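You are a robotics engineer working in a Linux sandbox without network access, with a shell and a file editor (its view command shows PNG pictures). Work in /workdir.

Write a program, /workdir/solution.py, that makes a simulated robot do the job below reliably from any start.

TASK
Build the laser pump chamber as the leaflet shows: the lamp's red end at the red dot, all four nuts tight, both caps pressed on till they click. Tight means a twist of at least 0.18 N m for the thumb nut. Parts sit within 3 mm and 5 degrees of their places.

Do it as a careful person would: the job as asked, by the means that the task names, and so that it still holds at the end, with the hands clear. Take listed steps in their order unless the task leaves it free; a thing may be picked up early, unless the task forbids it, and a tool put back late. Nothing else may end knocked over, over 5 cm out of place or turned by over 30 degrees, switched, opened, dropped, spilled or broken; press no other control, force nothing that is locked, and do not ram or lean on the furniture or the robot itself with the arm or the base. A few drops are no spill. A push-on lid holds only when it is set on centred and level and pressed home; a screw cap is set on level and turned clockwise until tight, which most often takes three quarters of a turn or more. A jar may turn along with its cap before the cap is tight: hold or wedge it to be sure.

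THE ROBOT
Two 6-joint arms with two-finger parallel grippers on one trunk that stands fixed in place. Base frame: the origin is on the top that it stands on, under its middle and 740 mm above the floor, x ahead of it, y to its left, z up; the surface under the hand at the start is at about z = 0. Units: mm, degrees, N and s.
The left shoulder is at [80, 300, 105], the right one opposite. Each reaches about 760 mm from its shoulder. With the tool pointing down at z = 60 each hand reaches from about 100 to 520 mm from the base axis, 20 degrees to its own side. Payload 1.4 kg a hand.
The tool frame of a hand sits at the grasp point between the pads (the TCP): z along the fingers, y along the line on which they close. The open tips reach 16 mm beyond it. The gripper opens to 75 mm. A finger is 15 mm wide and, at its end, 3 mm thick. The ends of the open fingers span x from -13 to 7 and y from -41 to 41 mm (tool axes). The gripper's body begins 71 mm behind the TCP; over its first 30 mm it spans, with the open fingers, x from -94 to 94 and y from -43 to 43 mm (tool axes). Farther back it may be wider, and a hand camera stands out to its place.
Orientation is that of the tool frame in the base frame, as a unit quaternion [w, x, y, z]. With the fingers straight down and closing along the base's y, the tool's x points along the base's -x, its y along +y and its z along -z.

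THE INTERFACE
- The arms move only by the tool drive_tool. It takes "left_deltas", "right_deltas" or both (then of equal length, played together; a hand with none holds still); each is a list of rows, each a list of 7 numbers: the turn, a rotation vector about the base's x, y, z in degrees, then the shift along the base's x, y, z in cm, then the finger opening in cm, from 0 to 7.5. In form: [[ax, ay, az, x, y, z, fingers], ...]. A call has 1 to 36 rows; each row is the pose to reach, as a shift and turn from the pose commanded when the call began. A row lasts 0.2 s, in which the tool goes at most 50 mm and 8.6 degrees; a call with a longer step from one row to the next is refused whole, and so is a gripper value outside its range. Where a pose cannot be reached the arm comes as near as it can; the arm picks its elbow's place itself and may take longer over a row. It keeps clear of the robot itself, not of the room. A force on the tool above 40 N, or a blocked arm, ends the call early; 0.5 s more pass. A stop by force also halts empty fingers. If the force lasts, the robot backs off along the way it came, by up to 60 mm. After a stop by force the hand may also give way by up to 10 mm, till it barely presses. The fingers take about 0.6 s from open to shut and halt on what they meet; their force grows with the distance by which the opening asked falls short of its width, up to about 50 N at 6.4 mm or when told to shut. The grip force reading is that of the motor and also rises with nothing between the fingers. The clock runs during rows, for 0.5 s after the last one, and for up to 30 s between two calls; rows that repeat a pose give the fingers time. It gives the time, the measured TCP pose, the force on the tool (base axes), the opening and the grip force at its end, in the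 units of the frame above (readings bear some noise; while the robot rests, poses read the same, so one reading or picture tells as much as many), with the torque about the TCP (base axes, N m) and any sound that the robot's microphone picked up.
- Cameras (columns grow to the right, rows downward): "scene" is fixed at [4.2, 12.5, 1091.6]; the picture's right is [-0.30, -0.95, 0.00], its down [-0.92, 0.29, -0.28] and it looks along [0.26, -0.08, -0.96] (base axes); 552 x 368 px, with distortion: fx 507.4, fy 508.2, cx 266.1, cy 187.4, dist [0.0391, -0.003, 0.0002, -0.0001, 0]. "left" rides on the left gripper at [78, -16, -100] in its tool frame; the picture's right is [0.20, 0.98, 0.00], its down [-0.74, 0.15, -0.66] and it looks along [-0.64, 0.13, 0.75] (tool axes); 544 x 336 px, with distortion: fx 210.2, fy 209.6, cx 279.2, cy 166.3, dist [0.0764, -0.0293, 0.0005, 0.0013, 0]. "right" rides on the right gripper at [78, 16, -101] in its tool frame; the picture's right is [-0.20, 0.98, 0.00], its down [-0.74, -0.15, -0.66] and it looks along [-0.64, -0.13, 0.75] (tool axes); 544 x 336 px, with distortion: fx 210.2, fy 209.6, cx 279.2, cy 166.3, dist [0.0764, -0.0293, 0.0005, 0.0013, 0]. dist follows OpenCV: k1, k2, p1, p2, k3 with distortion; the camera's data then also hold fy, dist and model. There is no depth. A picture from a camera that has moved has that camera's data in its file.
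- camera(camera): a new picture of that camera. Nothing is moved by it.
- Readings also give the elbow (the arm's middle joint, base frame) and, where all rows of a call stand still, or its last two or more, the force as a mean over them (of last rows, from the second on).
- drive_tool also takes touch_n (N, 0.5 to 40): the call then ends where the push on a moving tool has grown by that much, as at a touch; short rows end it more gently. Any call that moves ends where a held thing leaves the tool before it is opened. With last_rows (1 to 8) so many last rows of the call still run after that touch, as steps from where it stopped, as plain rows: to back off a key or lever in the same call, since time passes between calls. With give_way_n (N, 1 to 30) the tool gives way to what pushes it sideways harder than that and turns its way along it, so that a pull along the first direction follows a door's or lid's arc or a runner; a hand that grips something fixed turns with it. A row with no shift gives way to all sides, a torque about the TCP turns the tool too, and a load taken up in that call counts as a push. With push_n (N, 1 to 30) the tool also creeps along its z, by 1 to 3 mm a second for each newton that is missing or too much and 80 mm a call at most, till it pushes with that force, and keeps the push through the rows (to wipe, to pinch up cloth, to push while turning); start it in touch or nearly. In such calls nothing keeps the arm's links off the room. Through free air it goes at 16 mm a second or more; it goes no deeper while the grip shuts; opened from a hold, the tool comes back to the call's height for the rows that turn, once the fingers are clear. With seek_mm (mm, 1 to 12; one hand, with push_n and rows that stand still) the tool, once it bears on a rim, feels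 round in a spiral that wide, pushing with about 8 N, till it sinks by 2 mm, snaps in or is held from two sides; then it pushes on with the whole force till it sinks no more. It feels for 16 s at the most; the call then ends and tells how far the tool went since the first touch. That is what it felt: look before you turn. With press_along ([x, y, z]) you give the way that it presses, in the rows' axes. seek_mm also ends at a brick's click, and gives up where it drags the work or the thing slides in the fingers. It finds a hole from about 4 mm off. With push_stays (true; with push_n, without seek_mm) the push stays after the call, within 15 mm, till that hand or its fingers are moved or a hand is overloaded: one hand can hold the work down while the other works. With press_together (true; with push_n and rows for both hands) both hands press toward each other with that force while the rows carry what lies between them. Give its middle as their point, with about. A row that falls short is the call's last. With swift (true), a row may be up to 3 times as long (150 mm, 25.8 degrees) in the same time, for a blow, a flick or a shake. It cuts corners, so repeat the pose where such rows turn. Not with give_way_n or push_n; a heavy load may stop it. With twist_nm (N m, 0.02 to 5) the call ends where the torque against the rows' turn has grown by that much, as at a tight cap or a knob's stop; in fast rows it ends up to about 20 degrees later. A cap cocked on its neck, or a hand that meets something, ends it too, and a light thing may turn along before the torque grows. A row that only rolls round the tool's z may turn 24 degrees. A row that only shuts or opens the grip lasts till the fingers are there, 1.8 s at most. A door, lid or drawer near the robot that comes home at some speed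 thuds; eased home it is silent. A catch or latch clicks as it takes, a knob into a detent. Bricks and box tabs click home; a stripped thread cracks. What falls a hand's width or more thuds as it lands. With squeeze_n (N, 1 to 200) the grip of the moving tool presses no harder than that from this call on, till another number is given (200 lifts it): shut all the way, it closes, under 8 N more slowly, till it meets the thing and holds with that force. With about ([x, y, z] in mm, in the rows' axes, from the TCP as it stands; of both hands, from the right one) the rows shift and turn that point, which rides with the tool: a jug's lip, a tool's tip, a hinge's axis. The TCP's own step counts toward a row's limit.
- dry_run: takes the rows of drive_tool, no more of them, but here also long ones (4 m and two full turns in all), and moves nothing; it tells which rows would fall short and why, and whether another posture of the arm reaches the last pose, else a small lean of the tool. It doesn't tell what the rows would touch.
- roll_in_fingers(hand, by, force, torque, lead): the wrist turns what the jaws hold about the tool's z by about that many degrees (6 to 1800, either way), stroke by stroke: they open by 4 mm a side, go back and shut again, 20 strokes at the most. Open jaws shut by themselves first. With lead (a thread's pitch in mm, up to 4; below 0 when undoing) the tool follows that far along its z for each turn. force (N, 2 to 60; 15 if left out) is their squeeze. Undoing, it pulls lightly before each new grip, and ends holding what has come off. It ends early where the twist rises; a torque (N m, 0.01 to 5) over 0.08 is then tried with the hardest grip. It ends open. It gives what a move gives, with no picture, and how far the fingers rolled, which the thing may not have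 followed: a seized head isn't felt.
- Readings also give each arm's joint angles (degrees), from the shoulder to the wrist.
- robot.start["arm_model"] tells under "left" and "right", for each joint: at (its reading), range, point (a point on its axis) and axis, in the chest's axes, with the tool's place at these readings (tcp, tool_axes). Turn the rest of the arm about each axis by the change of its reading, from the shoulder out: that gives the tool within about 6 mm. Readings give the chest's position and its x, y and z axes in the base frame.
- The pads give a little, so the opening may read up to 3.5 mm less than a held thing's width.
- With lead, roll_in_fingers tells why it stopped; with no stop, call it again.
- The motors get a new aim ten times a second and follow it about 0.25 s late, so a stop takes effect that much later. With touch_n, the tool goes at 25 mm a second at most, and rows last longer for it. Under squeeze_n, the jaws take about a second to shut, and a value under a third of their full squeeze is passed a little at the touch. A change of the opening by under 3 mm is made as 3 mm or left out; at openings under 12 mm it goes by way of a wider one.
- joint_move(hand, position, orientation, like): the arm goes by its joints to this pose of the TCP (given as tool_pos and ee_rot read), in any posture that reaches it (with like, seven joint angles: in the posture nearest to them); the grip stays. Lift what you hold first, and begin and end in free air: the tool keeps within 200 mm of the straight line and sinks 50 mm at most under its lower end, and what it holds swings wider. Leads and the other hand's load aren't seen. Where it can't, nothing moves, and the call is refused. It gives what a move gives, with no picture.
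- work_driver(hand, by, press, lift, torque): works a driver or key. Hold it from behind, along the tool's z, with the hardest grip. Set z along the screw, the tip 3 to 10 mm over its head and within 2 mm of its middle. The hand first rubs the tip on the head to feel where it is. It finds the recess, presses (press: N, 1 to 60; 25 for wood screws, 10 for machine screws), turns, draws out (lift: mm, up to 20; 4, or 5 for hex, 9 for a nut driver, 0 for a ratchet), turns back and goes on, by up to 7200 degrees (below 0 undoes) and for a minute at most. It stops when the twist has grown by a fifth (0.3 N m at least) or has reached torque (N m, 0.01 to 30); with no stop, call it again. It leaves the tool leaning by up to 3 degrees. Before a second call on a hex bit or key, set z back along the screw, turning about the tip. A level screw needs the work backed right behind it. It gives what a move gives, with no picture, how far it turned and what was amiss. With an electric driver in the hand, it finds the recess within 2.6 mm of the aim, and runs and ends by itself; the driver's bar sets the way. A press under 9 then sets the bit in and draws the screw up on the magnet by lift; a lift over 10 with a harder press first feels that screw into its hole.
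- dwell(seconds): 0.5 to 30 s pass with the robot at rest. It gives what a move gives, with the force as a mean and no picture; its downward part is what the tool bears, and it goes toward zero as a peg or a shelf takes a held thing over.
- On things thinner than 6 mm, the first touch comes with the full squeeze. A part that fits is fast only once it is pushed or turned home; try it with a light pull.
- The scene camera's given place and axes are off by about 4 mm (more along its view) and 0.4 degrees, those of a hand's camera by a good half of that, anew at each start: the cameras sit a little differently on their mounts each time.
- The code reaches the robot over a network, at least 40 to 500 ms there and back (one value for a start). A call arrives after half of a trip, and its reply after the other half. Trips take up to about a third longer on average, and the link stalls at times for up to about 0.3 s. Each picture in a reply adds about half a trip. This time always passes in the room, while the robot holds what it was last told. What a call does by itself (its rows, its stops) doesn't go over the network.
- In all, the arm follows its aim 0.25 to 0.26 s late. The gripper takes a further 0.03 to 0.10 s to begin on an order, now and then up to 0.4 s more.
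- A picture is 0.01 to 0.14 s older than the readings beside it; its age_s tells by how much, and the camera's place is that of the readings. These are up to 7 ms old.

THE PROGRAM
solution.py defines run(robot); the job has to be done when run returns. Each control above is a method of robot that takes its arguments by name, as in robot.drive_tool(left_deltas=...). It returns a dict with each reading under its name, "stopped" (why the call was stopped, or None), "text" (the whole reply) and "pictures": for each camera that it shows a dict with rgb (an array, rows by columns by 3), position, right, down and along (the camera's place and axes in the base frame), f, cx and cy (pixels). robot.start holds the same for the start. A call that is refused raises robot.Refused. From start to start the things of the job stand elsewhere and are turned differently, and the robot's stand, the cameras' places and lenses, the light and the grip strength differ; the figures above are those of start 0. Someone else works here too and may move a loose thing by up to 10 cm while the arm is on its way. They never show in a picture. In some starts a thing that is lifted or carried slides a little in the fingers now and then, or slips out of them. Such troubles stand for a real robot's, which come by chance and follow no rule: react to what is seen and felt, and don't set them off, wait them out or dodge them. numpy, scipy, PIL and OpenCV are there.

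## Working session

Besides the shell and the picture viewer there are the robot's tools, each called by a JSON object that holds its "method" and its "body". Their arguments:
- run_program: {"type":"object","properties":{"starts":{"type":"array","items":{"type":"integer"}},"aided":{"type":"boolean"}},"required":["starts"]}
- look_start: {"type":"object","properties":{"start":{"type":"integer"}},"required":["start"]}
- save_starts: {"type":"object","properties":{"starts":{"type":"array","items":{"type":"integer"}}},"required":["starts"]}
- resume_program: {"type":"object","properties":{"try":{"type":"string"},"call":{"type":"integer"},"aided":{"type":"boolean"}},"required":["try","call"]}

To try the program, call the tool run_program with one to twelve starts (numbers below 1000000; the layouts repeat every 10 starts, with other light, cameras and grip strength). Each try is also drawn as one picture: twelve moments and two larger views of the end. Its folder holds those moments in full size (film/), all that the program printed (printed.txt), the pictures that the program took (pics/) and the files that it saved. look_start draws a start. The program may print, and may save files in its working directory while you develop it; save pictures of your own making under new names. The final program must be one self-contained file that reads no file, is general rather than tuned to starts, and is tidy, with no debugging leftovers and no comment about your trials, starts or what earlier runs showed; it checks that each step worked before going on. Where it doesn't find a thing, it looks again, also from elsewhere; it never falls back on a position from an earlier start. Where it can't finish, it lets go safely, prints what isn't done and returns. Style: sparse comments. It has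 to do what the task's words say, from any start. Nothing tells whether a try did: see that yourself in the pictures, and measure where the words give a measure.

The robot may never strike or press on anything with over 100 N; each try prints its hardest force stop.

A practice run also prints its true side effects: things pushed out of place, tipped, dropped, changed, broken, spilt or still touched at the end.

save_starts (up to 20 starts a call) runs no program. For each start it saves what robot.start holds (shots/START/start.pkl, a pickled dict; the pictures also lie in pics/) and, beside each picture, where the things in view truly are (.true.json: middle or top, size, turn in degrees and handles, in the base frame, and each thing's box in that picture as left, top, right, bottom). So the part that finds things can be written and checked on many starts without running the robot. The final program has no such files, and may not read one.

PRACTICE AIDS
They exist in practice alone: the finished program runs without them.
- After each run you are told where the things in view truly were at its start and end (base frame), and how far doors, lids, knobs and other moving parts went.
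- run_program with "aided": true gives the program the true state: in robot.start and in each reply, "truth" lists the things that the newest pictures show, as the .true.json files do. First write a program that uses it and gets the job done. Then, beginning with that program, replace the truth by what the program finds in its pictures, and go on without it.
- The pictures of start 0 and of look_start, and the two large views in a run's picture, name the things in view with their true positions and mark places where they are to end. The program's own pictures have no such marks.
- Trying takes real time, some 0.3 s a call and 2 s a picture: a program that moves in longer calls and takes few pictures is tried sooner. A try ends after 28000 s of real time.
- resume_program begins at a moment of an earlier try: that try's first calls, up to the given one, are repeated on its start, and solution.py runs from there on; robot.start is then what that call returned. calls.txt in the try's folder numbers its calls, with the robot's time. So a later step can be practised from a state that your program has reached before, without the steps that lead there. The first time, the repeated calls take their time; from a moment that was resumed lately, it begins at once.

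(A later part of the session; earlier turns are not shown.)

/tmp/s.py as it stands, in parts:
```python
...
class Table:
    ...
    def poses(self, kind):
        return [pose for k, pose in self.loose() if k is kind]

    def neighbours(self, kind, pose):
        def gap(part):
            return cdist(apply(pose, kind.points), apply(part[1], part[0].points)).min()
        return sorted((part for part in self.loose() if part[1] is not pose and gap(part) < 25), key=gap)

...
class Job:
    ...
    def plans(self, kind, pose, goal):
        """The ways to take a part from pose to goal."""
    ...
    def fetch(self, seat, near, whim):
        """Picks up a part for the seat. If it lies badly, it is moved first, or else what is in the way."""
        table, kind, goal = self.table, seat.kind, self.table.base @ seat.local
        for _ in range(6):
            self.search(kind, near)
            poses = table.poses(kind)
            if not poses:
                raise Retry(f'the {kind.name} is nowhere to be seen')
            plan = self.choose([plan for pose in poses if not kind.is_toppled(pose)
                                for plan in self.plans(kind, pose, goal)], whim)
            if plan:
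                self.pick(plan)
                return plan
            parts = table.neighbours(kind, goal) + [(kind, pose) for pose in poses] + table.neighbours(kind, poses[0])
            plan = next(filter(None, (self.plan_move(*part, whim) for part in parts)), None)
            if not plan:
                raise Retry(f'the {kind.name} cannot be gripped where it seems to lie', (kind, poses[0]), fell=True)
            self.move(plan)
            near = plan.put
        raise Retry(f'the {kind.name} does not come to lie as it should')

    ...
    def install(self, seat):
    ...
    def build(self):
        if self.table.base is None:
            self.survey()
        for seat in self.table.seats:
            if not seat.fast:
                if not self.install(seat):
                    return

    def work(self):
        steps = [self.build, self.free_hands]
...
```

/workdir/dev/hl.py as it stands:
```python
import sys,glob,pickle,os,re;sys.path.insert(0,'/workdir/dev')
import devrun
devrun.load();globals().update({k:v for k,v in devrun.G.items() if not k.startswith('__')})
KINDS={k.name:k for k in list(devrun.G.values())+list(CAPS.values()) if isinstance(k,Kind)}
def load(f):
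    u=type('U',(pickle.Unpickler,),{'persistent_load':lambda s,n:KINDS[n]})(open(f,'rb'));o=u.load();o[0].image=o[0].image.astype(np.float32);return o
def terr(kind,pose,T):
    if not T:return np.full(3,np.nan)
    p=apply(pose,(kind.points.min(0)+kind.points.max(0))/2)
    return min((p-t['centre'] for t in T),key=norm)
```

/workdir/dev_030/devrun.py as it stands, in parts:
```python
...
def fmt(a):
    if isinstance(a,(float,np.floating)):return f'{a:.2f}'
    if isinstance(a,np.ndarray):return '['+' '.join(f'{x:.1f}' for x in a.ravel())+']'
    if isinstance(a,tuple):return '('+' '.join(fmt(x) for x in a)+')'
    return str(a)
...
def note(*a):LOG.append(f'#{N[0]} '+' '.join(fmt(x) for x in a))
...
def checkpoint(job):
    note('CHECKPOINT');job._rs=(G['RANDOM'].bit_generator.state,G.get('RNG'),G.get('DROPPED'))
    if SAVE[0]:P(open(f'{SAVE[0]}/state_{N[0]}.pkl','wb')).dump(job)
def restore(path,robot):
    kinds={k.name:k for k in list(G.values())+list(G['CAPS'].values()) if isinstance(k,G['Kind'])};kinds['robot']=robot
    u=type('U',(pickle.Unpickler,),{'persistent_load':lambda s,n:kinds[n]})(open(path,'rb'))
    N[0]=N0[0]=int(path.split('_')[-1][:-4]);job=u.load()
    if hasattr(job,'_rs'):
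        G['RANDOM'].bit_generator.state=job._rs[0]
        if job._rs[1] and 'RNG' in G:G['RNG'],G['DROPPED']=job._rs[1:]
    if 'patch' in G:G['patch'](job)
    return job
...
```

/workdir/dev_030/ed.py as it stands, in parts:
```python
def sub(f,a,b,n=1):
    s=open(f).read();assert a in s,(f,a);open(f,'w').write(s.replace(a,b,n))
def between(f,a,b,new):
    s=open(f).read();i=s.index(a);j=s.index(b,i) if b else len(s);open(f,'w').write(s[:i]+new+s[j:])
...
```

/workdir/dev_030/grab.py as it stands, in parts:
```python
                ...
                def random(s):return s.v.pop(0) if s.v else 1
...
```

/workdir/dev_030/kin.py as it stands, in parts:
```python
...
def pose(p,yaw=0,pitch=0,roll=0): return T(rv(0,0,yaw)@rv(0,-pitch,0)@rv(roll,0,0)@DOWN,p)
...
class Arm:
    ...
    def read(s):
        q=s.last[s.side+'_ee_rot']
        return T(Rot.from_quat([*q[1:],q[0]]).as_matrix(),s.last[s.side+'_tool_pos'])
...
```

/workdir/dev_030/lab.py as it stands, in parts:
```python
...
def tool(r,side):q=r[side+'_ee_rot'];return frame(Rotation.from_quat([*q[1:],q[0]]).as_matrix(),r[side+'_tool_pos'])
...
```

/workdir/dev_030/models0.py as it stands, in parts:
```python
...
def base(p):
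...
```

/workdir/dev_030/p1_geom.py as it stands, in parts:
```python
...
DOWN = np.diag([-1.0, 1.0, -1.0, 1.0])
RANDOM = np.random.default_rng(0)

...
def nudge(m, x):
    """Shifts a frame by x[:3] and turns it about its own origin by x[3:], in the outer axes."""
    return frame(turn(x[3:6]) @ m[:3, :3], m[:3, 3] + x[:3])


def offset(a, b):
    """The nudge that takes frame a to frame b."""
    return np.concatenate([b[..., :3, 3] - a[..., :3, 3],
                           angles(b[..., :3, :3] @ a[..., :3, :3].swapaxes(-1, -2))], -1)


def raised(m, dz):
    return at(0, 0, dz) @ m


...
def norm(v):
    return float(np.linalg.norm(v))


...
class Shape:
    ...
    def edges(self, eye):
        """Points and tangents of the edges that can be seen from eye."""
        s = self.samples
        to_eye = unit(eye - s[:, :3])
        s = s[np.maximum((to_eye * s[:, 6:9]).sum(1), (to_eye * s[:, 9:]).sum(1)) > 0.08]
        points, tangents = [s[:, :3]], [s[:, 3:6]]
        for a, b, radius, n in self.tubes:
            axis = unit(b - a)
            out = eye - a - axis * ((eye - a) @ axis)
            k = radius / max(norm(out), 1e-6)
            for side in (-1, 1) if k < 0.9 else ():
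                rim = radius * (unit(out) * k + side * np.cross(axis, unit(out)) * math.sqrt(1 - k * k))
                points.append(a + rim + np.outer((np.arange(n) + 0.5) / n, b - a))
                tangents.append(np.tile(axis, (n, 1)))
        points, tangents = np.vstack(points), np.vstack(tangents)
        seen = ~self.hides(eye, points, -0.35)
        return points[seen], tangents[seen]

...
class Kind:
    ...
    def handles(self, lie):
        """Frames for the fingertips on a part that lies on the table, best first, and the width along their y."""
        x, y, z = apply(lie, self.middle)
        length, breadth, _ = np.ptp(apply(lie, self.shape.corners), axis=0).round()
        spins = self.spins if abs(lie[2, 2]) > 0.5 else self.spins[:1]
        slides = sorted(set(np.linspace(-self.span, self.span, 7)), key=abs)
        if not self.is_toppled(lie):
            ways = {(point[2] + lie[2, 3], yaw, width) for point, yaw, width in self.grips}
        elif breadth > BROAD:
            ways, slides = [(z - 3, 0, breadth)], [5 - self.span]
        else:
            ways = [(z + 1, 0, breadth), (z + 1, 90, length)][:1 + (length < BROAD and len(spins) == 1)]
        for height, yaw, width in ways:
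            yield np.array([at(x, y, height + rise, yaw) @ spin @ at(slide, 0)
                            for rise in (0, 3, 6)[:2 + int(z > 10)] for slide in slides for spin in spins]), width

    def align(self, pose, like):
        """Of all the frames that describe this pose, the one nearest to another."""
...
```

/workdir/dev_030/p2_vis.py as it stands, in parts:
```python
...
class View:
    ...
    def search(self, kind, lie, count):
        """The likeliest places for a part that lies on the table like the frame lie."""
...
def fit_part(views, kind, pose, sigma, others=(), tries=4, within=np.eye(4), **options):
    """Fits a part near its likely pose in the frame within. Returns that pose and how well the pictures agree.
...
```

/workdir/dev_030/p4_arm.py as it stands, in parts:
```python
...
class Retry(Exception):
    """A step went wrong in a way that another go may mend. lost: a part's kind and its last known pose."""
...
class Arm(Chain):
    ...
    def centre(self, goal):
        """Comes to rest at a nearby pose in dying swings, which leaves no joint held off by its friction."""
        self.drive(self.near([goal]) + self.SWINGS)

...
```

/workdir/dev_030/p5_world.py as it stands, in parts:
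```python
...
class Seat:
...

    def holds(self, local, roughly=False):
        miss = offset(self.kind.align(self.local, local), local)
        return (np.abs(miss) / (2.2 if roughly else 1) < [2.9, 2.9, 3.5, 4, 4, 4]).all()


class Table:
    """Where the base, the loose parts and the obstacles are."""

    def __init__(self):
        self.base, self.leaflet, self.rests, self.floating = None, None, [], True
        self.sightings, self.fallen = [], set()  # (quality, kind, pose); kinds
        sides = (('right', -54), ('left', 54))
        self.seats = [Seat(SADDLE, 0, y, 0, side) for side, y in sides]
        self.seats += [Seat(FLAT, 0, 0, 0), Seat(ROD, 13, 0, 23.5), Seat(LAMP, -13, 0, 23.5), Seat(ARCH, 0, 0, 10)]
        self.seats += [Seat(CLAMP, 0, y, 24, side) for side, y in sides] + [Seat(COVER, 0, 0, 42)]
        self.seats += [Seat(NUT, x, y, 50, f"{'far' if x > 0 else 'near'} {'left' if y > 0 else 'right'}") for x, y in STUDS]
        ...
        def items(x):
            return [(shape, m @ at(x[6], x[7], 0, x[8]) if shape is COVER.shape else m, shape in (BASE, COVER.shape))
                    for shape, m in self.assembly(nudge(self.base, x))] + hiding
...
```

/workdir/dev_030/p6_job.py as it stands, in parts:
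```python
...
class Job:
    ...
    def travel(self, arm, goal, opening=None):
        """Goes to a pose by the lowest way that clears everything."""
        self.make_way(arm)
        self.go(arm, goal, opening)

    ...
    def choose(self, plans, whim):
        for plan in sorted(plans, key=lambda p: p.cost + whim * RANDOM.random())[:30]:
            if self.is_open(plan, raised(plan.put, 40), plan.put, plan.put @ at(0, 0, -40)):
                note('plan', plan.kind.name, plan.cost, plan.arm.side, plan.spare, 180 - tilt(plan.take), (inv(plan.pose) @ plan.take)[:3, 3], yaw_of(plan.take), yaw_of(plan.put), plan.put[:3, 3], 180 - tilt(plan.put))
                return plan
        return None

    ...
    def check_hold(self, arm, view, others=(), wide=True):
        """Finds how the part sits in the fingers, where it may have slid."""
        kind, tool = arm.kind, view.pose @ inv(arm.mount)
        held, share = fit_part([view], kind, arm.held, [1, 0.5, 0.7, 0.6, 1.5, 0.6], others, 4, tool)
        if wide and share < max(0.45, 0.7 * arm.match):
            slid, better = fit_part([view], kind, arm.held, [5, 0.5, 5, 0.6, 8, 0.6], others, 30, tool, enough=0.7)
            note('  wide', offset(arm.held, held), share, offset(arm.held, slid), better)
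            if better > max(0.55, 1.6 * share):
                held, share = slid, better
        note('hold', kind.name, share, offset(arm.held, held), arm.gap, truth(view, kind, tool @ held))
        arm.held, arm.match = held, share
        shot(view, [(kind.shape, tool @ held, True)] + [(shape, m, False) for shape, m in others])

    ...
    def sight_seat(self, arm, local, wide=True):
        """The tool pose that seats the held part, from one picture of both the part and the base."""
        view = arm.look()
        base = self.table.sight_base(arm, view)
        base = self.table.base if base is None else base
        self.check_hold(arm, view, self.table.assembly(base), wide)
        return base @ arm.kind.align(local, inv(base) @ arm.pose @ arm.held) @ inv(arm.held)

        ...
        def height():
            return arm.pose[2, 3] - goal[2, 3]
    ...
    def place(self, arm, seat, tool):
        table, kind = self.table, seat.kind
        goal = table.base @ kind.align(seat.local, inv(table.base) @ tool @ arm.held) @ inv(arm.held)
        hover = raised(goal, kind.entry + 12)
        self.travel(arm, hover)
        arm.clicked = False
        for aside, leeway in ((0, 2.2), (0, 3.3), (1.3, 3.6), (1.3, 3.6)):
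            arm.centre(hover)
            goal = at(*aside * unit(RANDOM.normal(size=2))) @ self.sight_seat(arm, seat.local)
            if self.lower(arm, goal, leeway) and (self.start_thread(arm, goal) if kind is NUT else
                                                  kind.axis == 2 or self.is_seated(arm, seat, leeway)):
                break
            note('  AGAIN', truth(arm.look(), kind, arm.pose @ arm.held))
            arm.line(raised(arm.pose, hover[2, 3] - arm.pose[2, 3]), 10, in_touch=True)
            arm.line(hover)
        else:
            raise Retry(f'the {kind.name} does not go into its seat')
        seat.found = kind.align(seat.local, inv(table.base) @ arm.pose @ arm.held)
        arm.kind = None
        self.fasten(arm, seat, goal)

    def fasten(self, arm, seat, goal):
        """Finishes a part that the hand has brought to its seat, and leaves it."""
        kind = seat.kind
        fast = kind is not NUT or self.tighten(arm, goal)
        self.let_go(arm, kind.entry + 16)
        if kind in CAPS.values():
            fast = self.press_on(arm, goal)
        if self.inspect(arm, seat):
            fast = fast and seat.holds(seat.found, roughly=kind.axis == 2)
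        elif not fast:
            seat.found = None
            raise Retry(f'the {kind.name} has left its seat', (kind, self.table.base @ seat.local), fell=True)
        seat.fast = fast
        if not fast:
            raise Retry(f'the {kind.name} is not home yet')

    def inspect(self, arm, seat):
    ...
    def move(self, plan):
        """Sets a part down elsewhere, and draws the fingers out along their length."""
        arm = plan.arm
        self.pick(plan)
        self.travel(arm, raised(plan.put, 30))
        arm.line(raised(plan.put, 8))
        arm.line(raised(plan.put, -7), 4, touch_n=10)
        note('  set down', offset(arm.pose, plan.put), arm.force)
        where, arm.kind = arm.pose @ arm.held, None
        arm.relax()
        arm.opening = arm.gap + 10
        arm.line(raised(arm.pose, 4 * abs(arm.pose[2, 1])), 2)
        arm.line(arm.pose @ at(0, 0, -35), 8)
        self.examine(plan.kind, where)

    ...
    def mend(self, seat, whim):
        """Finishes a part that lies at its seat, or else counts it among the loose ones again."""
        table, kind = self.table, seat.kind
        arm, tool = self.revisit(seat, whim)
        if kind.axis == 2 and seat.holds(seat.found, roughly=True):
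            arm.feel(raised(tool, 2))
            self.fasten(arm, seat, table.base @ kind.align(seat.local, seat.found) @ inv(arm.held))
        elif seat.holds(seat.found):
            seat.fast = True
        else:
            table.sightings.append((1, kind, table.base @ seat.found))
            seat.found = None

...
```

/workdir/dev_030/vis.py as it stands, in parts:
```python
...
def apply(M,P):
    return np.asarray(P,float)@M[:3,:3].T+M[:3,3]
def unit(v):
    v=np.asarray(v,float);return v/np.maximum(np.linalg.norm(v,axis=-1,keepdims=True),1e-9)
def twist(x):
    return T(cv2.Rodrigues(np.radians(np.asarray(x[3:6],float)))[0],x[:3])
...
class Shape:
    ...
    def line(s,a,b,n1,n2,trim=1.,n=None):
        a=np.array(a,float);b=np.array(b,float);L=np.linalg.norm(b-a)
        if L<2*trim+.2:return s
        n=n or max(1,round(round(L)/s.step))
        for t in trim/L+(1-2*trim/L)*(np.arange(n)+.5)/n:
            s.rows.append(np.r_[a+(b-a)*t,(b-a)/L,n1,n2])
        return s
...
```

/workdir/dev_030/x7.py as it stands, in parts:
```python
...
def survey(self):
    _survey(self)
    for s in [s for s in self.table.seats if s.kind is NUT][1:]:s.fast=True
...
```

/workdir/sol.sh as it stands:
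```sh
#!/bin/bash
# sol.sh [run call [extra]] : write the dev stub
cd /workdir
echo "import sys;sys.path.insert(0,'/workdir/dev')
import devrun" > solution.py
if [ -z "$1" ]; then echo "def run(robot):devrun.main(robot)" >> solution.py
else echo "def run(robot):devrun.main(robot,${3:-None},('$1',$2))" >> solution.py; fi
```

```bash
cd /workdir && export OMP_NUM_THREADS=1; rm -rf dev_bak9; cp -r dev dev_bak9; cat dev/ed.py; python3 - <<'E'
exec(open('/workdir/dev/ed.py').read())
sub(p1,"""        s = s[np.maximum((to_eye * s[:, 6:9]).sum(1), (to_eye * s[:, 9:]).sum(1)) > 0.08]
""","""        less, more = np.sort([(to_eye * s[:, 6:9]).sum(1), (to_eye * s[:, 9:]).sum(1)], 0)
        s = s[(more > 0) & ((less < 0) | (less > GRAZING))]
""")
sub(p1,"RANDOM = np","GRAZING = 0.12\nRANDOM = np")
E
cat > dev/h3.py <<'E'
# bias of free fits for seated parts (inspect cases) and for held ones
exec(open('/workdir/dev/hl.py').read())
if len(sys.argv)>2:exec(sys.argv[2],devrun.G)
S=collections.defaultdict(list)
SEATS=Table().seats
pat=sys.argv[1]
for f in sorted(glob.glob('hf/*insp.pkl')):
    if '_85_' in f:continue
    view,kind,pose,base,others,(p1,s1),T=load(f)
    if not re.search(pat,kind.name):continue
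    seat=min((s for s in SEATS if s.kind is kind),key=lambda s:norm((base@s.local-pose)[:3,3]))
    p,share=fit_part([view],kind,pose,[1.5,1.5,2,1,1,1],others,4)
    l=inv(base)@p;d=offset(kind.align(seat.local,l),l)
    S['insp '+kind.name].append(np.r_[d,share])
for f in sorted(glob.glob('hf/*hold.pkl')):
    if '_85_' in f:continue
    view,kind,tool,(h0,m0),(h1,m1),others,wide,T=load(f)
    if not re.search(pat,kind.name) or not wide:continue
    slid,better=fit_part([view],kind,h1,[5,0.5,5,0.6,8,0.6],others,8,tool,enough=0.97)
    S['hold '+kind.name].append(np.r_[offset(h1,slid),better])
for k,v in S.items():
    v=np.array(v);print(f'{k[:14]:14}',len(v),'med',fmt(np.median(v[:,:6],0)),'p90',fmt(np.percentile(np.abs(v[:,:6]),90,axis=0)),'max',fmt(np.abs(v[:,:6]).max(0)),fmt(np.median(v[:,6])))
E
(python3 dev/h3.py . "GRAZING=0.08" > /tmp/a.txt & python3 dev/h3.py . "GRAZING=0.16" > /tmp/b.txt; wait); cat /tmp/a.txt; echo; cat /tmp/b.txt
```

```text
def sub(f,a,b,n=1):
    s=open(f).read();assert a in s,(f,a);open(f,'w').write(s.replace(a,b,n))
def between(f,a,b,new):
    s=open(f).read();i=s.index(a);j=s.index(b,i) if b else len(s);open(f,'w').write(s[:i]+new+s[j:])
p1,p2,p3,p4,p5,p6=['/workdir/dev/'+x+'.py' for x in('p1_geom','p2_vis','p3_kin','p4_arm','p5_world','p6_job')]
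insp saddle    22 med [0.4 -0.8 -1.2 -1.1 -0.5 0.0] p90 [1.0 1.1 1.4 1.7 0.7 0.3] max [1.1 1.2 1.6 2.2 0.8 0.4] 0.90
insp flat refl 11 med [0.2 1.0 0.3 0.1 -0.3 0.2] p90 [0.4 1.4 0.5 0.2 0.4 0.5] max [0.4 1.4 0.6 0.2 0.4 0.6] 0.58
insp laser rod 11 med [0.6 -0.2 -1.3 -0.2 0.0 -0.2] p90 [1.1 1.2 2.9 0.8 0.0 0.4] max [1.3 1.3 3.2 0.8 0.0 0.5] 0.70
insp lamp      11 med [0.0 1.5 -0.3 0.5 -0.0 0.0] p90 [0.7 1.9 3.1 0.8 0.0 0.4] max [0.9 2.0 3.5 1.3 0.0 0.6] 0.67
insp arched re 27 med [0.4 0.1 0.7 0.0 0.0 0.0] p90 [0.7 1.6 0.9 0.7 0.6 0.3] max [1.2 1.8 1.4 1.9 0.8 0.3] 0.79
insp clamp     26 med [-0.0 -0.3 -0.7 -0.2 0.1 -0.2] p90 [1.0 0.8 1.4 0.9 0.5 0.5] max [1.2 1.3 5.2 1.7 3.6 1.1] 0.74
insp cover     11 med [-0.3 -0.6 -0.2 -0.1 -0.2 -0.0] p90 [0.8 0.8 0.3 0.2 0.3 0.1] max [0.9 0.8 0.3 0.3 0.3 0.1] 0.81
insp thumb nut 44 med [-0.2 -0.3 0.4 -0.1 -0.0 0.0] p90 [0.4 0.5 0.8 0.4 0.4 0.0] max [0.8 0.7 1.5 0.5 0.5 0.0] 0.78
insp blue cap  11 med [-0.1 0.1 0.7 -0.1 0.2 0.0] p90 [0.1 0.1 1.1 0.5 0.6 0.0] max [0.4 0.3 1.2 0.6 0.7 0.0] 0.59
insp orange ca 11 med [0.2 0.1 0.6 -0.2 -0.2 0.0] p90 [0.3 0.2 0.9 0.3 0.5 0.0] max [0.3 0.3 1.0 0.4 0.6 0.0] 0.69
hold saddle    53 med [-0.0 -0.0 0.0 0.0 -0.0 -0.0] p90 [0.2 0.1 0.2 0.3 0.1 0.1] max [0.3 0.2 0.5 0.5 0.4 0.2] 0.90
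hold flat refl 22 med [0.0 0.0 -0.0 -0.0 0.0 0.0] p90 [0.4 0.2 0.6 0.3 0.5 0.2] max [1.2 0.4 1.6 0.3 2.9 0.7] 0.66
hold laser rod 22 med [-0.1 -0.0 0.0 -0.0 -0.4 0.1] p90 [1.4 0.3 2.6 0.0 4.3 0.3] max [2.2 0.5 4.0 0.1 5.9 0.6] 0.70
hold lamp      22 med [0.5 0.1 1.0 -0.0 2.3 -0.1] p90 [0.9 0.1 2.1 0.0 3.4 0.3] max [1.7 0.2 3.8 0.0 5.7 0.4] 0.73
hold arched re 25 med [0.0 -0.0 -0.0 0.0 0.0 -0.0] p90 [0.2 0.1 0.3 0.2 0.2 0.0] max [1.9 0.1 3.7 0.3 4.4 0.3] 0.75
hold clamp     49 med [-0.3 -0.1 0.4 0.1 -0.1 -0.0] p90 [1.5 0.8 2.7 0.4 2.1 0.5] max [3.5 1.0 3.9 0.8 3.1 0.7] 0.74
hold cover     23 med [-0.0 0.0 0.0 0.0 -0.0 0.0] p90 [0.0 0.0 0.1 0.0 0.0 0.0] max [5.2 0.2 2.7 0.4 3.9 0.1] 0.79
hold thumb nut 97 med [-0.4 -0.0 0.5 -0.0 -0.3 -0.0] p90 [1.2 0.1 1.5 0.1 0.7 0.0] max [1.9 0.3 2.4 0.2 3.4 0.0] 0.87
hold blue cap  22 med [0.1 0.0 0.1 0.0 0.1 -0.0] p90 [0.9 0.1 1.8 0.1 5.3 0.0] max [2.0 0.1 3.1 0.1 5.7 0.0] 0.80
hold orange ca 23 med [0.5 -0.0 -0.3 0.0 2.2 0.0] p90 [1.6 0.1 2.4 0.0 4.3 0.0] max [2.7 0.2 5.3 0.1 5.2 0.0] 0.82

insp saddle    22 med [0.4 -0.8 -1.2 -1.1 -0.5 0.0] p90 [1.0 1.1 1.4 1.7 0.7 0.3] max [1.1 1.2 1.6 2.2 0.8 0.4] 0.90
insp flat refl 11 med [0.2 0.9 0.2 0.1 -0.3 0.2] p90 [0.4 1.4 0.5 0.2 0.4 0.5] max [0.4 1.4 0.6 1.3 0.4 0.6] 0.58
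insp laser rod 11 med [0.6 0.0 -2.2 -0.4 -0.0 -0.2] p90 [1.4 1.3 2.9 0.8 0.0 0.4] max [1.4 1.4 3.2 0.9 0.0 0.5] 0.71
insp lamp      11 med [0.0 1.5 -0.3 0.5 -0.0 0.0] p90 [0.7 1.9 3.1 0.8 0.0 0.4] max [0.9 2.0 3.5 1.3 0.0 0.6] 0.67
insp arched re 27 med [0.4 0.1 0.7 0.0 0.0 0.0] p90 [0.7 1.5 1.0 1.0 0.6 0.3] max [1.2 1.8 1.4 1.9 0.8 0.3] 0.78
insp clamp     26 med [-0.0 -0.3 -0.7 -0.2 0.1 -0.2] p90 [1.0 0.8 1.4 0.9 0.4 0.4] max [1.2 1.3 3.8 1.6 3.6 1.1] 0.74
insp cover     11 med [-0.3 -0.6 -0.2 -0.1 -0.2 -0.0] p90 [0.8 0.8 0.3 0.2 0.3 0.1] max [0.9 0.8 0.3 0.3 0.3 0.1] 0.81
insp thumb nut 44 med [-0.2 -0.3 0.3 -0.1 -0.0 0.0] p90 [0.4 0.5 0.8 0.4 0.4 0.0] max [0.8 0.7 1.4 0.5 0.5 0.0] 0.78
insp blue cap  11 med [-0.1 0.1 0.7 -0.1 0.2 0.0] p90 [0.2 0.2 1.1 0.5 0.6 0.0] max [0.4 0.3 1.1 0.6 0.7 0.0] 0.58
insp orange ca 11 med [0.2 0.1 0.6 -0.2 -0.2 -0.0] p90 [0.3 0.2 0.9 0.4 0.5 0.0] max [0.3 0.3 1.0 0.4 0.6 0.0] 0.69
hold saddle    53 med [-0.0 -0.0 0.0 0.0 -0.0 -0.0] p90 [0.2 0.1 0.2 0.3 0.1 0.1] max [0.3 0.2 0.5 0.4 0.4 0.2] 0.90
hold flat refl 22 med [0.0 0.0 -0.0 -0.0 0.0 0.0] p90 [0.4 0.2 0.6 0.3 0.5 0.2] max [1.2 0.4 1.6 0.3 2.9 0.7] 0.66
hold laser rod 22 med [-0.1 -0.0 0.1 0.0 -0.2 0.1] p90 [1.0 0.2 2.6 0.0 2.0 0.2] max [2.0 0.5 4.0 0.1 5.9 0.6] 0.71
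hold lamp      22 med [0.5 0.1 1.0 -0.0 2.2 -0.1] p90 [0.9 0.1 2.0 0.0 3.4 0.3] max [1.7 0.2 3.8 0.0 5.7 0.4] 0.72
hold arched re 25 med [0.0 -0.0 0.0 -0.0 0.0 -0.0] p90 [0.2 0.1 0.3 0.2 0.5 0.0] max [1.9 0.2 3.7 0.3 4.4 0.3] 0.76
hold clamp     49 med [-0.3 -0.1 0.5 0.1 -0.2 -0.1] p90 [1.4 0.8 2.2 0.3 2.0 0.4] max [3.5 1.1 3.9 0.5 3.1 0.6] 0.76
hold cover     23 med [-0.0 0.0 0.0 0.0 -0.0 0.0] p90 [0.0 0.0 0.1 0.0 0.0 0.0] max [2.0 0.2 5.5 0.2 8.4 0.1] 0.79
hold thumb nut 97 med [-0.4 -0.0 0.5 -0.0 -0.3 -0.0] p90 [1.2 0.1 1.5 0.1 0.7 0.0] max [1.9 0.3 2.9 0.2 3.4 0.0] 0.87
hold blue cap  22 med [0.1 0.0 0.1 0.0 0.1 -0.0] p90 [0.9 0.1 1.8 0.1 5.3 0.0] max [2.0 0.1 3.1 0.1 5.7 0.0] 0.80
hold orange ca 23 med [0.5 -0.0 -0.4 0.0 2.2 0.0] p90 [1.6 0.1 2.4 0.0 4.3 0.0] max [2.7 0.2 5.3 0.1 5.2 0.0] 0.82
```

```bash
cd /workdir && export OMP_NUM_THREADS=1; cat > dev/h4.py <<'E'
exec(open('/workdir/dev/hl.py').read())
S=collections.defaultdict(list)
SEATS=Table().seats
for f in sorted(glob.glob('hf/*insp.pkl')):
    view,kind,pose,base,others,(p1,s1),T=load(f)
    if kind.axis==2:continue
    seat=min((s for s in SEATS if s.kind is kind),key=lambda s:norm((base@s.local-pose)[:3,3]))
    p,share=fit_part([view],kind,pose,[1.5,1.5,2,1,1,1],others,4)
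    l=inv(base)@p;home=kind.align(seat.local,l);d=offset(home,l)
    q,sh2=fit_part([view],kind,base@nudge(home,d*[.5,1,0,0,0,1]),[1.5,1.5,0.2,0.1,0.1,1],others,4)
    l2=inv(base)@q;d2=offset(kind.align(seat.local,l2),l2)
    S[kind.name].append(sh2/share)
    if sh2<0.88*share or np.abs(d2[:2]).max()>2:print(f[7:14],kind.name,fmt(share),fmt(d),fmt(sh2),fmt(d2),fmt(sh2/share))
for k,v in S.items():print(k,np.percentile(v,[0,10,50]))
E
python3 dev/h4.py
```

```text
77_0061 saddle 0.91 [0.6 -0.9 -0.8 -1.7 -0.6 0.1] 0.80 [0.1 -0.1 -0.1 -0.0 -0.0 -0.1] 0.87
77_0134 laser rod 0.72 [0.9 -0.7 -2.9 -0.8 -0.0 -0.2] 0.63 [0.5 0.7 0.0 -0.0 -0.0 -0.2] 0.88
78_0102 saddle 0.91 [-0.5 0.4 -0.5 1.6 -0.2 0.3] 0.79 [-0.8 -0.3 -0.0 0.0 0.0 0.4] 0.87
81_0062 saddle 0.91 [-0.1 -1.2 -0.9 -1.7 -0.8 0.1] 0.80 [-0.7 -0.5 -0.0 -0.0 -0.0 -0.2] 0.88
85_0214 lamp 0.50 [0.2 0.8 -2.5 -0.6 0.0 -0.1] 0.46 [-0.2 2.1 -0.1 0.0 -0.0 -0.1] 0.92
85_0262 arched reflector 0.80 [2.9 -0.3 2.3 0.7 3.8 -0.6] 0.48 [1.5 -0.2 0.0 -0.0 -0.0 -0.2] 0.60
85_0488 arched reflector 0.80 [2.9 -0.4 2.3 0.6 3.4 -0.7] 0.50 [1.5 1.4 0.1 -0.0 0.0 -0.1] 0.63
85_0495 arched reflector 0.80 [2.0 -1.1 2.6 0.4 3.6 -0.2] 0.65 [3.8 0.2 0.2 0.0 -0.0 -0.1] 0.81
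85_0771 cover 0.83 [-0.1 0.1 1.5 -0.2 1.9 -0.2] 0.67 [0.7 0.2 0.3 -0.0 0.1 -0.3] 0.81
87_0137 laser rod 0.69 [-0.4 -0.7 -2.2 -0.4 -0.0 -0.1] 0.60 [-0.8 0.3 0.0 -0.0 -0.0 -0.2] 0.88
88_0089 saddle 0.89 [-0.4 0.6 -0.2 2.2 -0.2 0.2] 0.73 [-0.6 -0.3 -0.0 0.0 0.0 0.3] 0.82
89_0323 clamp 0.84 [-0.1 0.0 -1.4 0.4 -0.1 0.4] 0.73 [0.4 -0.2 -0.0 0.0 -0.0 0.4] 0.87
saddle [0.82 0.88 0.92]
flat reflector [0.99 0.99 1.  ]
laser rod [0.88 0.88 1.  ]
lamp [0.92 0.93 1.  ]
arched reflector [0.6  0.89 0.97]
clamp [0.87 0.93 0.97]
cover [0.81 0.99 0.99]
```

```bash
cd /workdir && export OMP_NUM_THREADS=1; cat > dev/h5.py <<'E'
# natural and simulated slides: narrow and wide results against a reference
exec(open('/workdir/dev/hl.py').read())
rng=np.random.default_rng(int(sys.argv[1]));out=[]
for f in sorted(glob.glob('hf/*hold.pkl'))[int(sys.argv[1])::2]:
    view,kind,tool,(h0,m0),(h1,m1),others,wide,T=load(f)
    if not wide or not others or '_85_' in f and kind in(FLAT,ARCH) or re.search('77_01[78]|80_022|80_026',f):continue
    if kind is NUT and rng.random()<.5:continue
    ref,m=fit_part([view],kind,h1,[1,0.5,0.7,0.6,1.5,0.6],others,4,tool)
    for sim in (0,1,1):
        down=tool[:3,:3].T@-UP*rng.uniform(3,9)*(1 if kind.axis!=1 else .4)
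        prior=inv(at(*down*[1,0,1])@at(0,0,10)@twist([0,0,0,0,rng.normal()*5,0])@at(0,0,-10))@ref if sim else h0
        held,share=fit_part([view],kind,prior,[1,0.5,0.7,0.6,1.5,0.6],others,4,tool)
        slid,better=fit_part([view],kind,prior,[6,0.5,7,0.6,11,0.6],others,40,tool,enough=0.8)
        err=lambda h:np.linalg.norm(apply(kind.align(h,ref),kind.points)-apply(ref,kind.points),axis=1).max()
        out.append((f[7:14],kind.name,sim,m0,m,share,better,err(held),err(slid),offset(held,slid)))
pickle.dump(out,open(f'/tmp/h5_{sys.argv[1]}.pkl','wb'))
E
(timeout 570 python3 dev/h5.py 0 & timeout 570 python3 dev/h5.py 1; wait); cat > dev/h5r.py <<'E'
import pickle,numpy as np,collections
o=sum((pickle.load(open(f'/tmp/h5_{i}.pkl','rb')) for i in (0,1)),[])
rules={'old':lambda m0,s,b:s<max(.45,.7*m0) and b>max(.55,1.6*s),'1.12':lambda m0,s,b:b>1.12*s,'1.2':lambda m0,s,b:b>1.2*s,'1.3':lambda m0,s,b:b>1.3*s,
 'drop.9/1.12':lambda m0,s,b:s<max(.5,.9*m0) and b>1.12*s,'drop.9/1.2':lambda m0,s,b:s<max(.5,.9*m0) and b>1.2*s,'always':lambda *a:True}
kinds=list(dict.fromkeys(r[1] for r in o))
for sim in (0,1):
    print('sim',sim,[(k[:6],sum(r[1]==k and r[2]==sim for r in o)) for k in kinds])
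    for name,rule in rules.items():
        print(f'{name:12}',' '.join('%2d/%-2d'%(sum((r[8] if rule(r[3],r[5],r[6]) else r[7])>2.5 for r in o if r[1]==k and r[2]==sim),sum((r[8] if rule(r[3],r[5],r[6]) else r[7])>4.5 for r in o if r[1]==k and r[2]==sim)) for k in kinds))
E
python3 dev/h5r.py
```

```text
sim 0 [('saddle', 24), ('laser ', 12), ('arched', 12), ('clamp', 25), ('thumb ', 23), ('blue c', 11), ('orange', 12), ('cover', 13), ('flat r', 11), ('lamp', 12)]
old           0/0   1/0   0/0   0/0   0/0   0/0   0/0   0/0   0/0   0/0 
1.12          0/0   1/0   0/0   2/1   1/0   1/1   1/0   0/0   0/0   0/0 
1.2           0/0   1/0   0/0   0/0   0/0   1/1   1/0   0/0   0/0   0/0 
1.3           0/0   1/0   0/0   0/0   0/0   1/1   0/0   0/0   0/0   0/0 
drop.9/1.12   0/0   1/0   0/0   0/0   1/0   1/1   1/0   0/0   0/0   0/0 
drop.9/1.2    0/0   1/0   0/0   0/0   0/0   1/1   1/0   0/0   0/0   0/0 
always        0/0   5/3   0/0   3/1   2/0   2/1   3/0   0/0   2/0  10/6 
sim 1 [('saddle', 48), ('laser ', 24), ('arched', 24), ('clamp', 50), ('thumb ', 46), ('blue c', 22), ('orange', 24), ('cover', 26), ('flat r', 22), ('lamp', 24)]
old          22/19 20/14  7/7  23/14 16/5   4/2   9/2   4/2  14/13 21/13
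1.12          1/1  17/13  0/0  12/8   7/0   4/2   8/1   1/1   3/0  19/13
1.2           3/1  18/13  0/0  13/8  15/5   4/2   8/1   2/1   4/2  20/11
1.3           3/1  18/13  0/0  14/9  15/5   4/2   8/1   3/1   6/4  21/12
drop.9/1.12   2/1  18/13  2/2  16/11 14/4   4/2   8/1   1/1   3/0  20/11
drop.9/1.2    3/1  18/13  2/2  16/11 15/5   4/2   8/1   2/1   4/2  20/11
always        1/1  11/9   0/0   8/6   2/0   4/2   8/1   1/1   3/0  19/14
```

```bash
cd /workdir && python3 - <<'E'
import pickle,numpy as np,collections
o=sum((pickle.load(open(f'/tmp/h5_{i}.pkl','rb')) for i in (0,1)),[])
rules={'1.12/1.3':lambda m0,s,b,d:b>s*(1.12 if d[2]>0 else 1.3),'1.08/1.3':lambda m0,s,b,d:b>s*(1.08 if d[2]>0 else 1.3),'1.05/1.3':lambda m0,s,b,d:b>s*(1.05 if d[2]>0 else 1.3)}
kinds=list(dict.fromkeys(r[1] for r in o))
for sim in (0,1):
    print('sim',sim,[(k[:6],sum(r[1]==k and r[2]==sim for r in o)) for k in kinds])
    for name,rule in rules.items():
        e=lambda r:r[8] if rule(r[3],r[5],r[6],r[9]) else r[7]
        print(f'{name:12}',' '.join('%2d/%-2d'%(sum(e(r)>2.5 for r in o if r[1]==k and r[2]==sim),sum(e(r)>4.5 for r in o if r[1]==k and r[2]==sim)) for k in kinds))
for r in o:
    if r[2]==0 and r[6]>1.08*r[5] and r[8]>2:print(r[:2],np.round(r[3:9],2),r[9][[0,2,4]].round(1))
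E
```

```text
sim 0 [('saddle', 24), ('laser ', 12), ('arched', 12), ('clamp', 25), ('thumb ', 23), ('blue c', 11), ('orange', 12), ('cover', 13), ('flat r', 11), ('lamp', 12)]
1.12/1.3      0/0   1/0   0/0   2/1   1/0   1/1   0/0   0/0   0/0   0/0 
1.08/1.3      0/0   2/0   0/0   2/1   1/0   1/1   0/0   0/0   1/0   4/4 
1.05/1.3      0/0   2/0   0/0   2/1   1/0   1/1   0/0   0/0   1/0   5/4 
sim 1 [('saddle', 48), ('laser ', 24), ('arched', 24), ('clamp', 50), ('thumb ', 46), ('blue c', 22), ('orange', 24), ('cover', 26), ('flat r', 22), ('lamp', 24)]
1.12/1.3      1/1  16/12  0/0  12/8   7/0   4/2   8/1   1/1   3/0  19/13
1.08/1.3      1/1  15/10  0/0  10/6   5/0   4/2   8/1   1/1   3/0  19/13
1.05/1.3      1/1  15/10  0/0   8/6   2/0   4/2   8/1   1/1   3/0  18/13
('77_0125', 'laser rod') [0.63 0.68 0.71 0.77 0.67 4.16] [-0.3  2.2  1. ]
('81_0647', 'blue cap') [0.76 0.62 0.52 0.75 1.12 4.88] [ 2.9 -3.1  2.2]
('81_0679', 'orange cap') [0.61 0.75 0.73 0.81 0.37 2.57] [ 1.4 -2.   2.6]
('82_0101', 'flat reflector') [0.65 0.58 0.58 0.65 0.15 4.21] [1.2 1.6 2.9]
('82_0150', 'lamp') [0.68 0.71 0.7  0.76 0.9  9.62] [1.7 1.4 5.8]
('89_0228', 'lamp') [0.7  0.74 0.72 0.78 0.95 6.5 ] [0.6 2.1 3.5]
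('89_0375', 'thumb nut') [0.92 0.87 0.81 0.93 0.58 2.9 ] [-2.   1.6 -3.5]
('78_0283', 'clamp') [0.69 0.66 0.67 0.79 1.38 5.33] [-2.4  2.9  0.1]
('78_0297', 'clamp') [0.62 0.68 0.66 0.78 2.39 4.09] [-2.5  2.9  0.3]
('82_0660', 'blue cap') [0.81 0.79 0.79 0.86 0.11 4.12] [ 0.5 -1.8 -5.7]
('83_0147', 'lamp') [0.7  0.69 0.68 0.74 0.77 6.18] [1.  1.2 3.7]
('84_0899', 'orange cap') [0.71 0.65 0.62 0.76 0.32 3.05] [ 1.7 -2.8  0.5]
('86_0145', 'lamp') [0.65 0.72 0.67 0.74 1.34 5.62] [0.2 2.5 2.2]
```

```bash
cd /workdir && python3 - <<'E'
exec(open('/workdir/dev/ed.py').read())
sub(p1,"GRAZING = 0.12\n","")
sub(p1,"(less > GRAZING))]","(less > 0.12))]  # of a face seen edge-on, the outline alone shows")
between(p1,"""        else:
            ways = [(z + 1, 0, breadth), (z + 1, 90""","        for height, yaw, width in ways","""        else:
            ways = [(z + 1, 0, breadth)] * (len(spins) <= 2) + [(z - 3, 90, length)] * (self.axis == 2)
""")
between(p5,"    def holds(self, local","\n\nclass Table",'''    def miss(self, local):
        return offset(self.kind.align(self.local, local), local)

    def holds(self, local, roughly=False):
        most = np.array([2.9, 2.9, 2.2, 3.2, 2.2, 4]) * (1 + roughly * np.array([1.2, 1.2, 2.5, 1.8, 3, 1.2]))
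        miss = self.miss(local)
        return (np.abs(miss) < most).all(where=[True, True, miss[2] > 0, True, True, True])

    def finish(self):
        """A part that is home lies level and at its proper height."""
        self.found, self.fast = nudge(self.found, -self.miss(self.found) * [0, 0, 1, 1, 1, 0]), True
''')
sub(p6,'''        if wide and share < max(0.45, 0.7 * arm.match):
            slid, better = fit_part([view], kind, arm.held, [5, 0.5, 5, 0.6, 8, 0.6], others, 30, tool, enough=0.7)
            note('  wide', offset(arm.held, held), share, offset(arm.held, slid), better)
            if better > max(0.55, 1.6 * share):
                held, share = slid, better
''','''        if wide and share < 0.85:
            slid, better = fit_part([view], kind, arm.held, [6, 0.5, 7, 0.6, 11, 0.6], others, 40, tool, enough=0.8)
            if better > 1.08 * share: note('  wide', offset(arm.held, held), share, offset(arm.held, slid), better)
            if better > max(0.35, share * (1.12 if slid[2, 3] > held[2, 3] else 1.3)):
                held, share = slid, better
''')
sub(p6,'''        self.travel(arm, hover)
        arm.clicked = False
        for aside, leeway in ((0, 2.2), (0, 3.3), (1.3, 3.6), (1.3, 3.6)):
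            arm.centre(hover)
            goal = at(*aside * unit(RANDOM.normal(size=2))) @ self.sight_seat(arm, seat.local)
''','''        picked, match, arm.clicked = arm.held, arm.match, False
        self.travel(arm, hover)
        for go, (aside, leeway) in enumerate(((0, 2.2), (0, 3.3), (1.3, 3.6), (1.3, 3.6))):
            arm.centre(hover)
            goal = at(*aside * unit(RANDOM.normal(size=2))) @ self.sight_seat(arm, seat.local)
            slid = offset(picked, arm.held)
            if go and (arm.match < 0.7 * match or slid[2] > 4.5 or abs(slid[4]) > 8):
                raise Retry(f'the {kind.name} has slid in the fingers')
''')
sub(p6,'''        seat.fast = fast
        if not fast:
            raise Retry(f'the {kind.name} is not home yet')
''','''        if not fast:
            raise Retry(f'the {kind.name} is not home yet')
        seat.finish()
''')
sub(p6,'''        elif seat.holds(seat.found):
            seat.fast = True
''','''        elif seat.holds(seat.found):
            seat.finish()
''')
sub(p6,'''        arm.line(raised(arm.pose, 4 * abs(arm.pose[2, 1])), 2)
        arm.line(arm.pose @ at(0, 0, -35), 8)
''','''        loose = raised(arm.pose, 4 * abs(arm.pose[2, 1]))
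        arm.line(loose, 2)
        arm.line(loose @ at(0, 0, -35), 8)
''')
sub(p6,"plan.put, plan.put @ at(0, 0, -40)):","plan.put, at(-15, 0, -10) @ plan.put @ at(0, 0, -50)):")
E
grep -n "seat.found\|\.fast" dev/p5_world.py dev/p6_job.py | cut -c1-170
```

```text
dev/p5_world.py:9:        self.kind, self.local, self.found, self.fast = kind, at(x, y, z), None, False
dev/p5_world.py:22:        self.found, self.fast = nudge(self.found, -self.miss(self.found) * [0, 0, 1, 1, 1, 0]), True
dev/p5_world.py:47:        return collections.Counter(seat.kind for seat in self.seats if seat.found is None)
dev/p5_world.py:75:                seat.found = local
dev/p5_world.py:192:        level += [raised(self.base @ seat.local, z) for seat in self.seats if seat.kind is kind and seat.found is None
dev/p6_job.py:488:        seat.found = kind.align(seat.local, inv(table.base) @ arm.pose @ arm.held)
dev/p6_job.py:490:        self.fasten(arm, seat, goal)
dev/p6_job.py:500:            fast = fast and seat.holds(seat.found, roughly=kind.axis == 2)
dev/p6_job.py:502:            seat.found = None
dev/p6_job.py:510:        table, kind, local = self.table, seat.kind, seat.found
dev/p6_job.py:512:        seat.found = None
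dev/p6_job.py:516:        seat.found = kind.align(inv(base) @ pose, local) if share > 0.4 else local
dev/p6_job.py:517:        note('PLACED', seat.name, share, offset(kind.align(seat.local, seat.found), seat.found), truth(view, kind, None))
dev/p6_job.py:522:        pose = self.table.base @ seat.found
dev/p6_job.py:531:        return arm, self.table.base @ seat.found @ inv(arm.held)
dev/p6_job.py:600:        if kind.axis == 2 and seat.holds(seat.found, roughly=True):
dev/p6_job.py:602:            self.fasten(arm, seat, table.base @ kind.align(seat.local, seat.found) @ inv(arm.held))
dev/p6_job.py:603:        elif seat.holds(seat.found):
dev/p6_job.py:606:            table.sightings.append((1, kind, table.base @ seat.found))
dev/p6_job.py:607:            seat.found = None
dev/p6_job.py:615:                if fell and seat.found is None:
dev/p6_job.py:618:                if seat.found is not None:
dev/p6_job.py:620:                if not seat.fast:
dev/p6_job.py:637:            if not seat.fast:
dev/p6_job.py:652:        left = [seat.name for seat in self.table.seats if not seat.fast]
```

```bash
cd /workdir && python3 - <<'E'
exec(open('/workdir/dev/ed.py').read())
between(p5,"    def holds(self, local","    def finish",'''    def holds(self, local, roughly=False):
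        miss = self.miss(local)
        miss[2] = max(miss[2], -0.4 * miss[2])  # a part cannot lie too low, but may seem to
        return (np.abs(miss) < ([6.4, 6.4, 7.7, 9, 9, 9] if roughly else [2.9, 2.9, 2.2, 3.2, 2.2, 4])).all()

''')
sub(p6,'''            parts = table.neighbours(kind, goal) + [(kind, pose) for pose in poses] + table.neighbours(kind, poses[0])
''','''            parts = table.neighbours(kind, goal)
            if any(self.plans(kind, goal, goal)):
                parts += [(kind, pose) for pose in poses] + table.neighbours(kind, poses[0])
''')
sub(p6,'''        if self.table.base is None:
            self.survey()
        for seat in self.table.seats:
            if not seat.fast:
                checkpoint(self)
                if not self.install(seat):
                    return
''','''        self.survey()
        for seat in self.table.seats:
            checkpoint(self)
            if not self.install(seat):
                return
''')
sub('/workdir/dev/devrun.py',"""    if 'patch' in G:""","""    def rest():
        for seat in job.table.seats:
            if not seat.fast:
                G['checkpoint'](job)
                if not job.install(seat):return
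    G['Job'].build=lambda self:rest()
    if 'patch' in G:""")
E
cat dev/x7.py; cat dev/build.py; python3 dev/build.py /tmp/s.py && python3 -c "import sys;sys.path.insert(0,'/tmp');import s"
```

```text
# recovery test: let go of some parts on their way
DROPPED=set();RNG=[None]
_place,_play=Job.place,Arm.play
def place(self,arm,seat,tool):
    if RNG[0] is None:RNG[0]=np.random.default_rng(int(abs(self.robot.start['left_tool_pos'][0])*1000+77+abs(self.robot.start['right_tool_pos'][2])*10))
    if seat.name not in DROPPED:
        DROPPED.add(seat.name)
        if RNG[0].random()<0.55:arm.cut=RNG[0].random()**1.2
    _place(self,arm,seat,tool)
def play(self,path,*a,**k):
    f=getattr(self,'cut',None)
    if f is None or len(path)<6:return _play(self,path,*a,**k)
    self.cut=None;_play(self,path[:2+int(f*(len(path)-2))],*a,**k)
    kind,self.kind=self.kind,None;where=self.pose@self.held
    note('DROP',kind.name,f,where[:3,3]);self.grip(self.gap+4)
    raise Retry(f'test drop',(kind,where),fell=True)
Job.place,Arm.play=place,play
_survey=Job.survey
def survey(self):
    _survey(self)
    for s in [s for s in self.table.seats if s.kind is NUT][1:]:s.fast=True
Job.survey=survey
"""concatenate the pieces into solution.py without the dev-only calls"""
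import ast,glob,re,sys
DEV={'note','shot','checkpoint'}
src=''.join(open(f).read() for f in sorted(glob.glob('/workdir/dev/p[0-9]_*.py')))
def dev(n):
    if isinstance(n,ast.Expr) and isinstance(n.value,ast.Call) and getattr(n.value.func,'id',None) in DEV:return True
    return isinstance(n,(ast.If,ast.For)) and not n.orelse and all(dev(b) for b in n.body)
drop=set()
for n in ast.walk(ast.parse(src)):
    if isinstance(n,ast.stmt) and dev(n):drop|=set(range(n.lineno,n.end_lineno+1))
out=''.join(l for i,l in enumerate(src.splitlines(True),1) if i not in drop)
ast.parse(out)
assert not re.search(r'\b(note|shot|checkpoint|truth)\(',out)
open(sys.argv[1] if len(sys.argv)>1 else '/workdir/solution.py','w').write(out)
print(len(out.splitlines()),'lines; longest',max(map(len,out.splitlines())))
1791 lines; longest 129
```

```bash
cd /workdir && ./sol.sh && rm -rf dev_031 && cp -r dev dev_031
```

```text
(no output)
```

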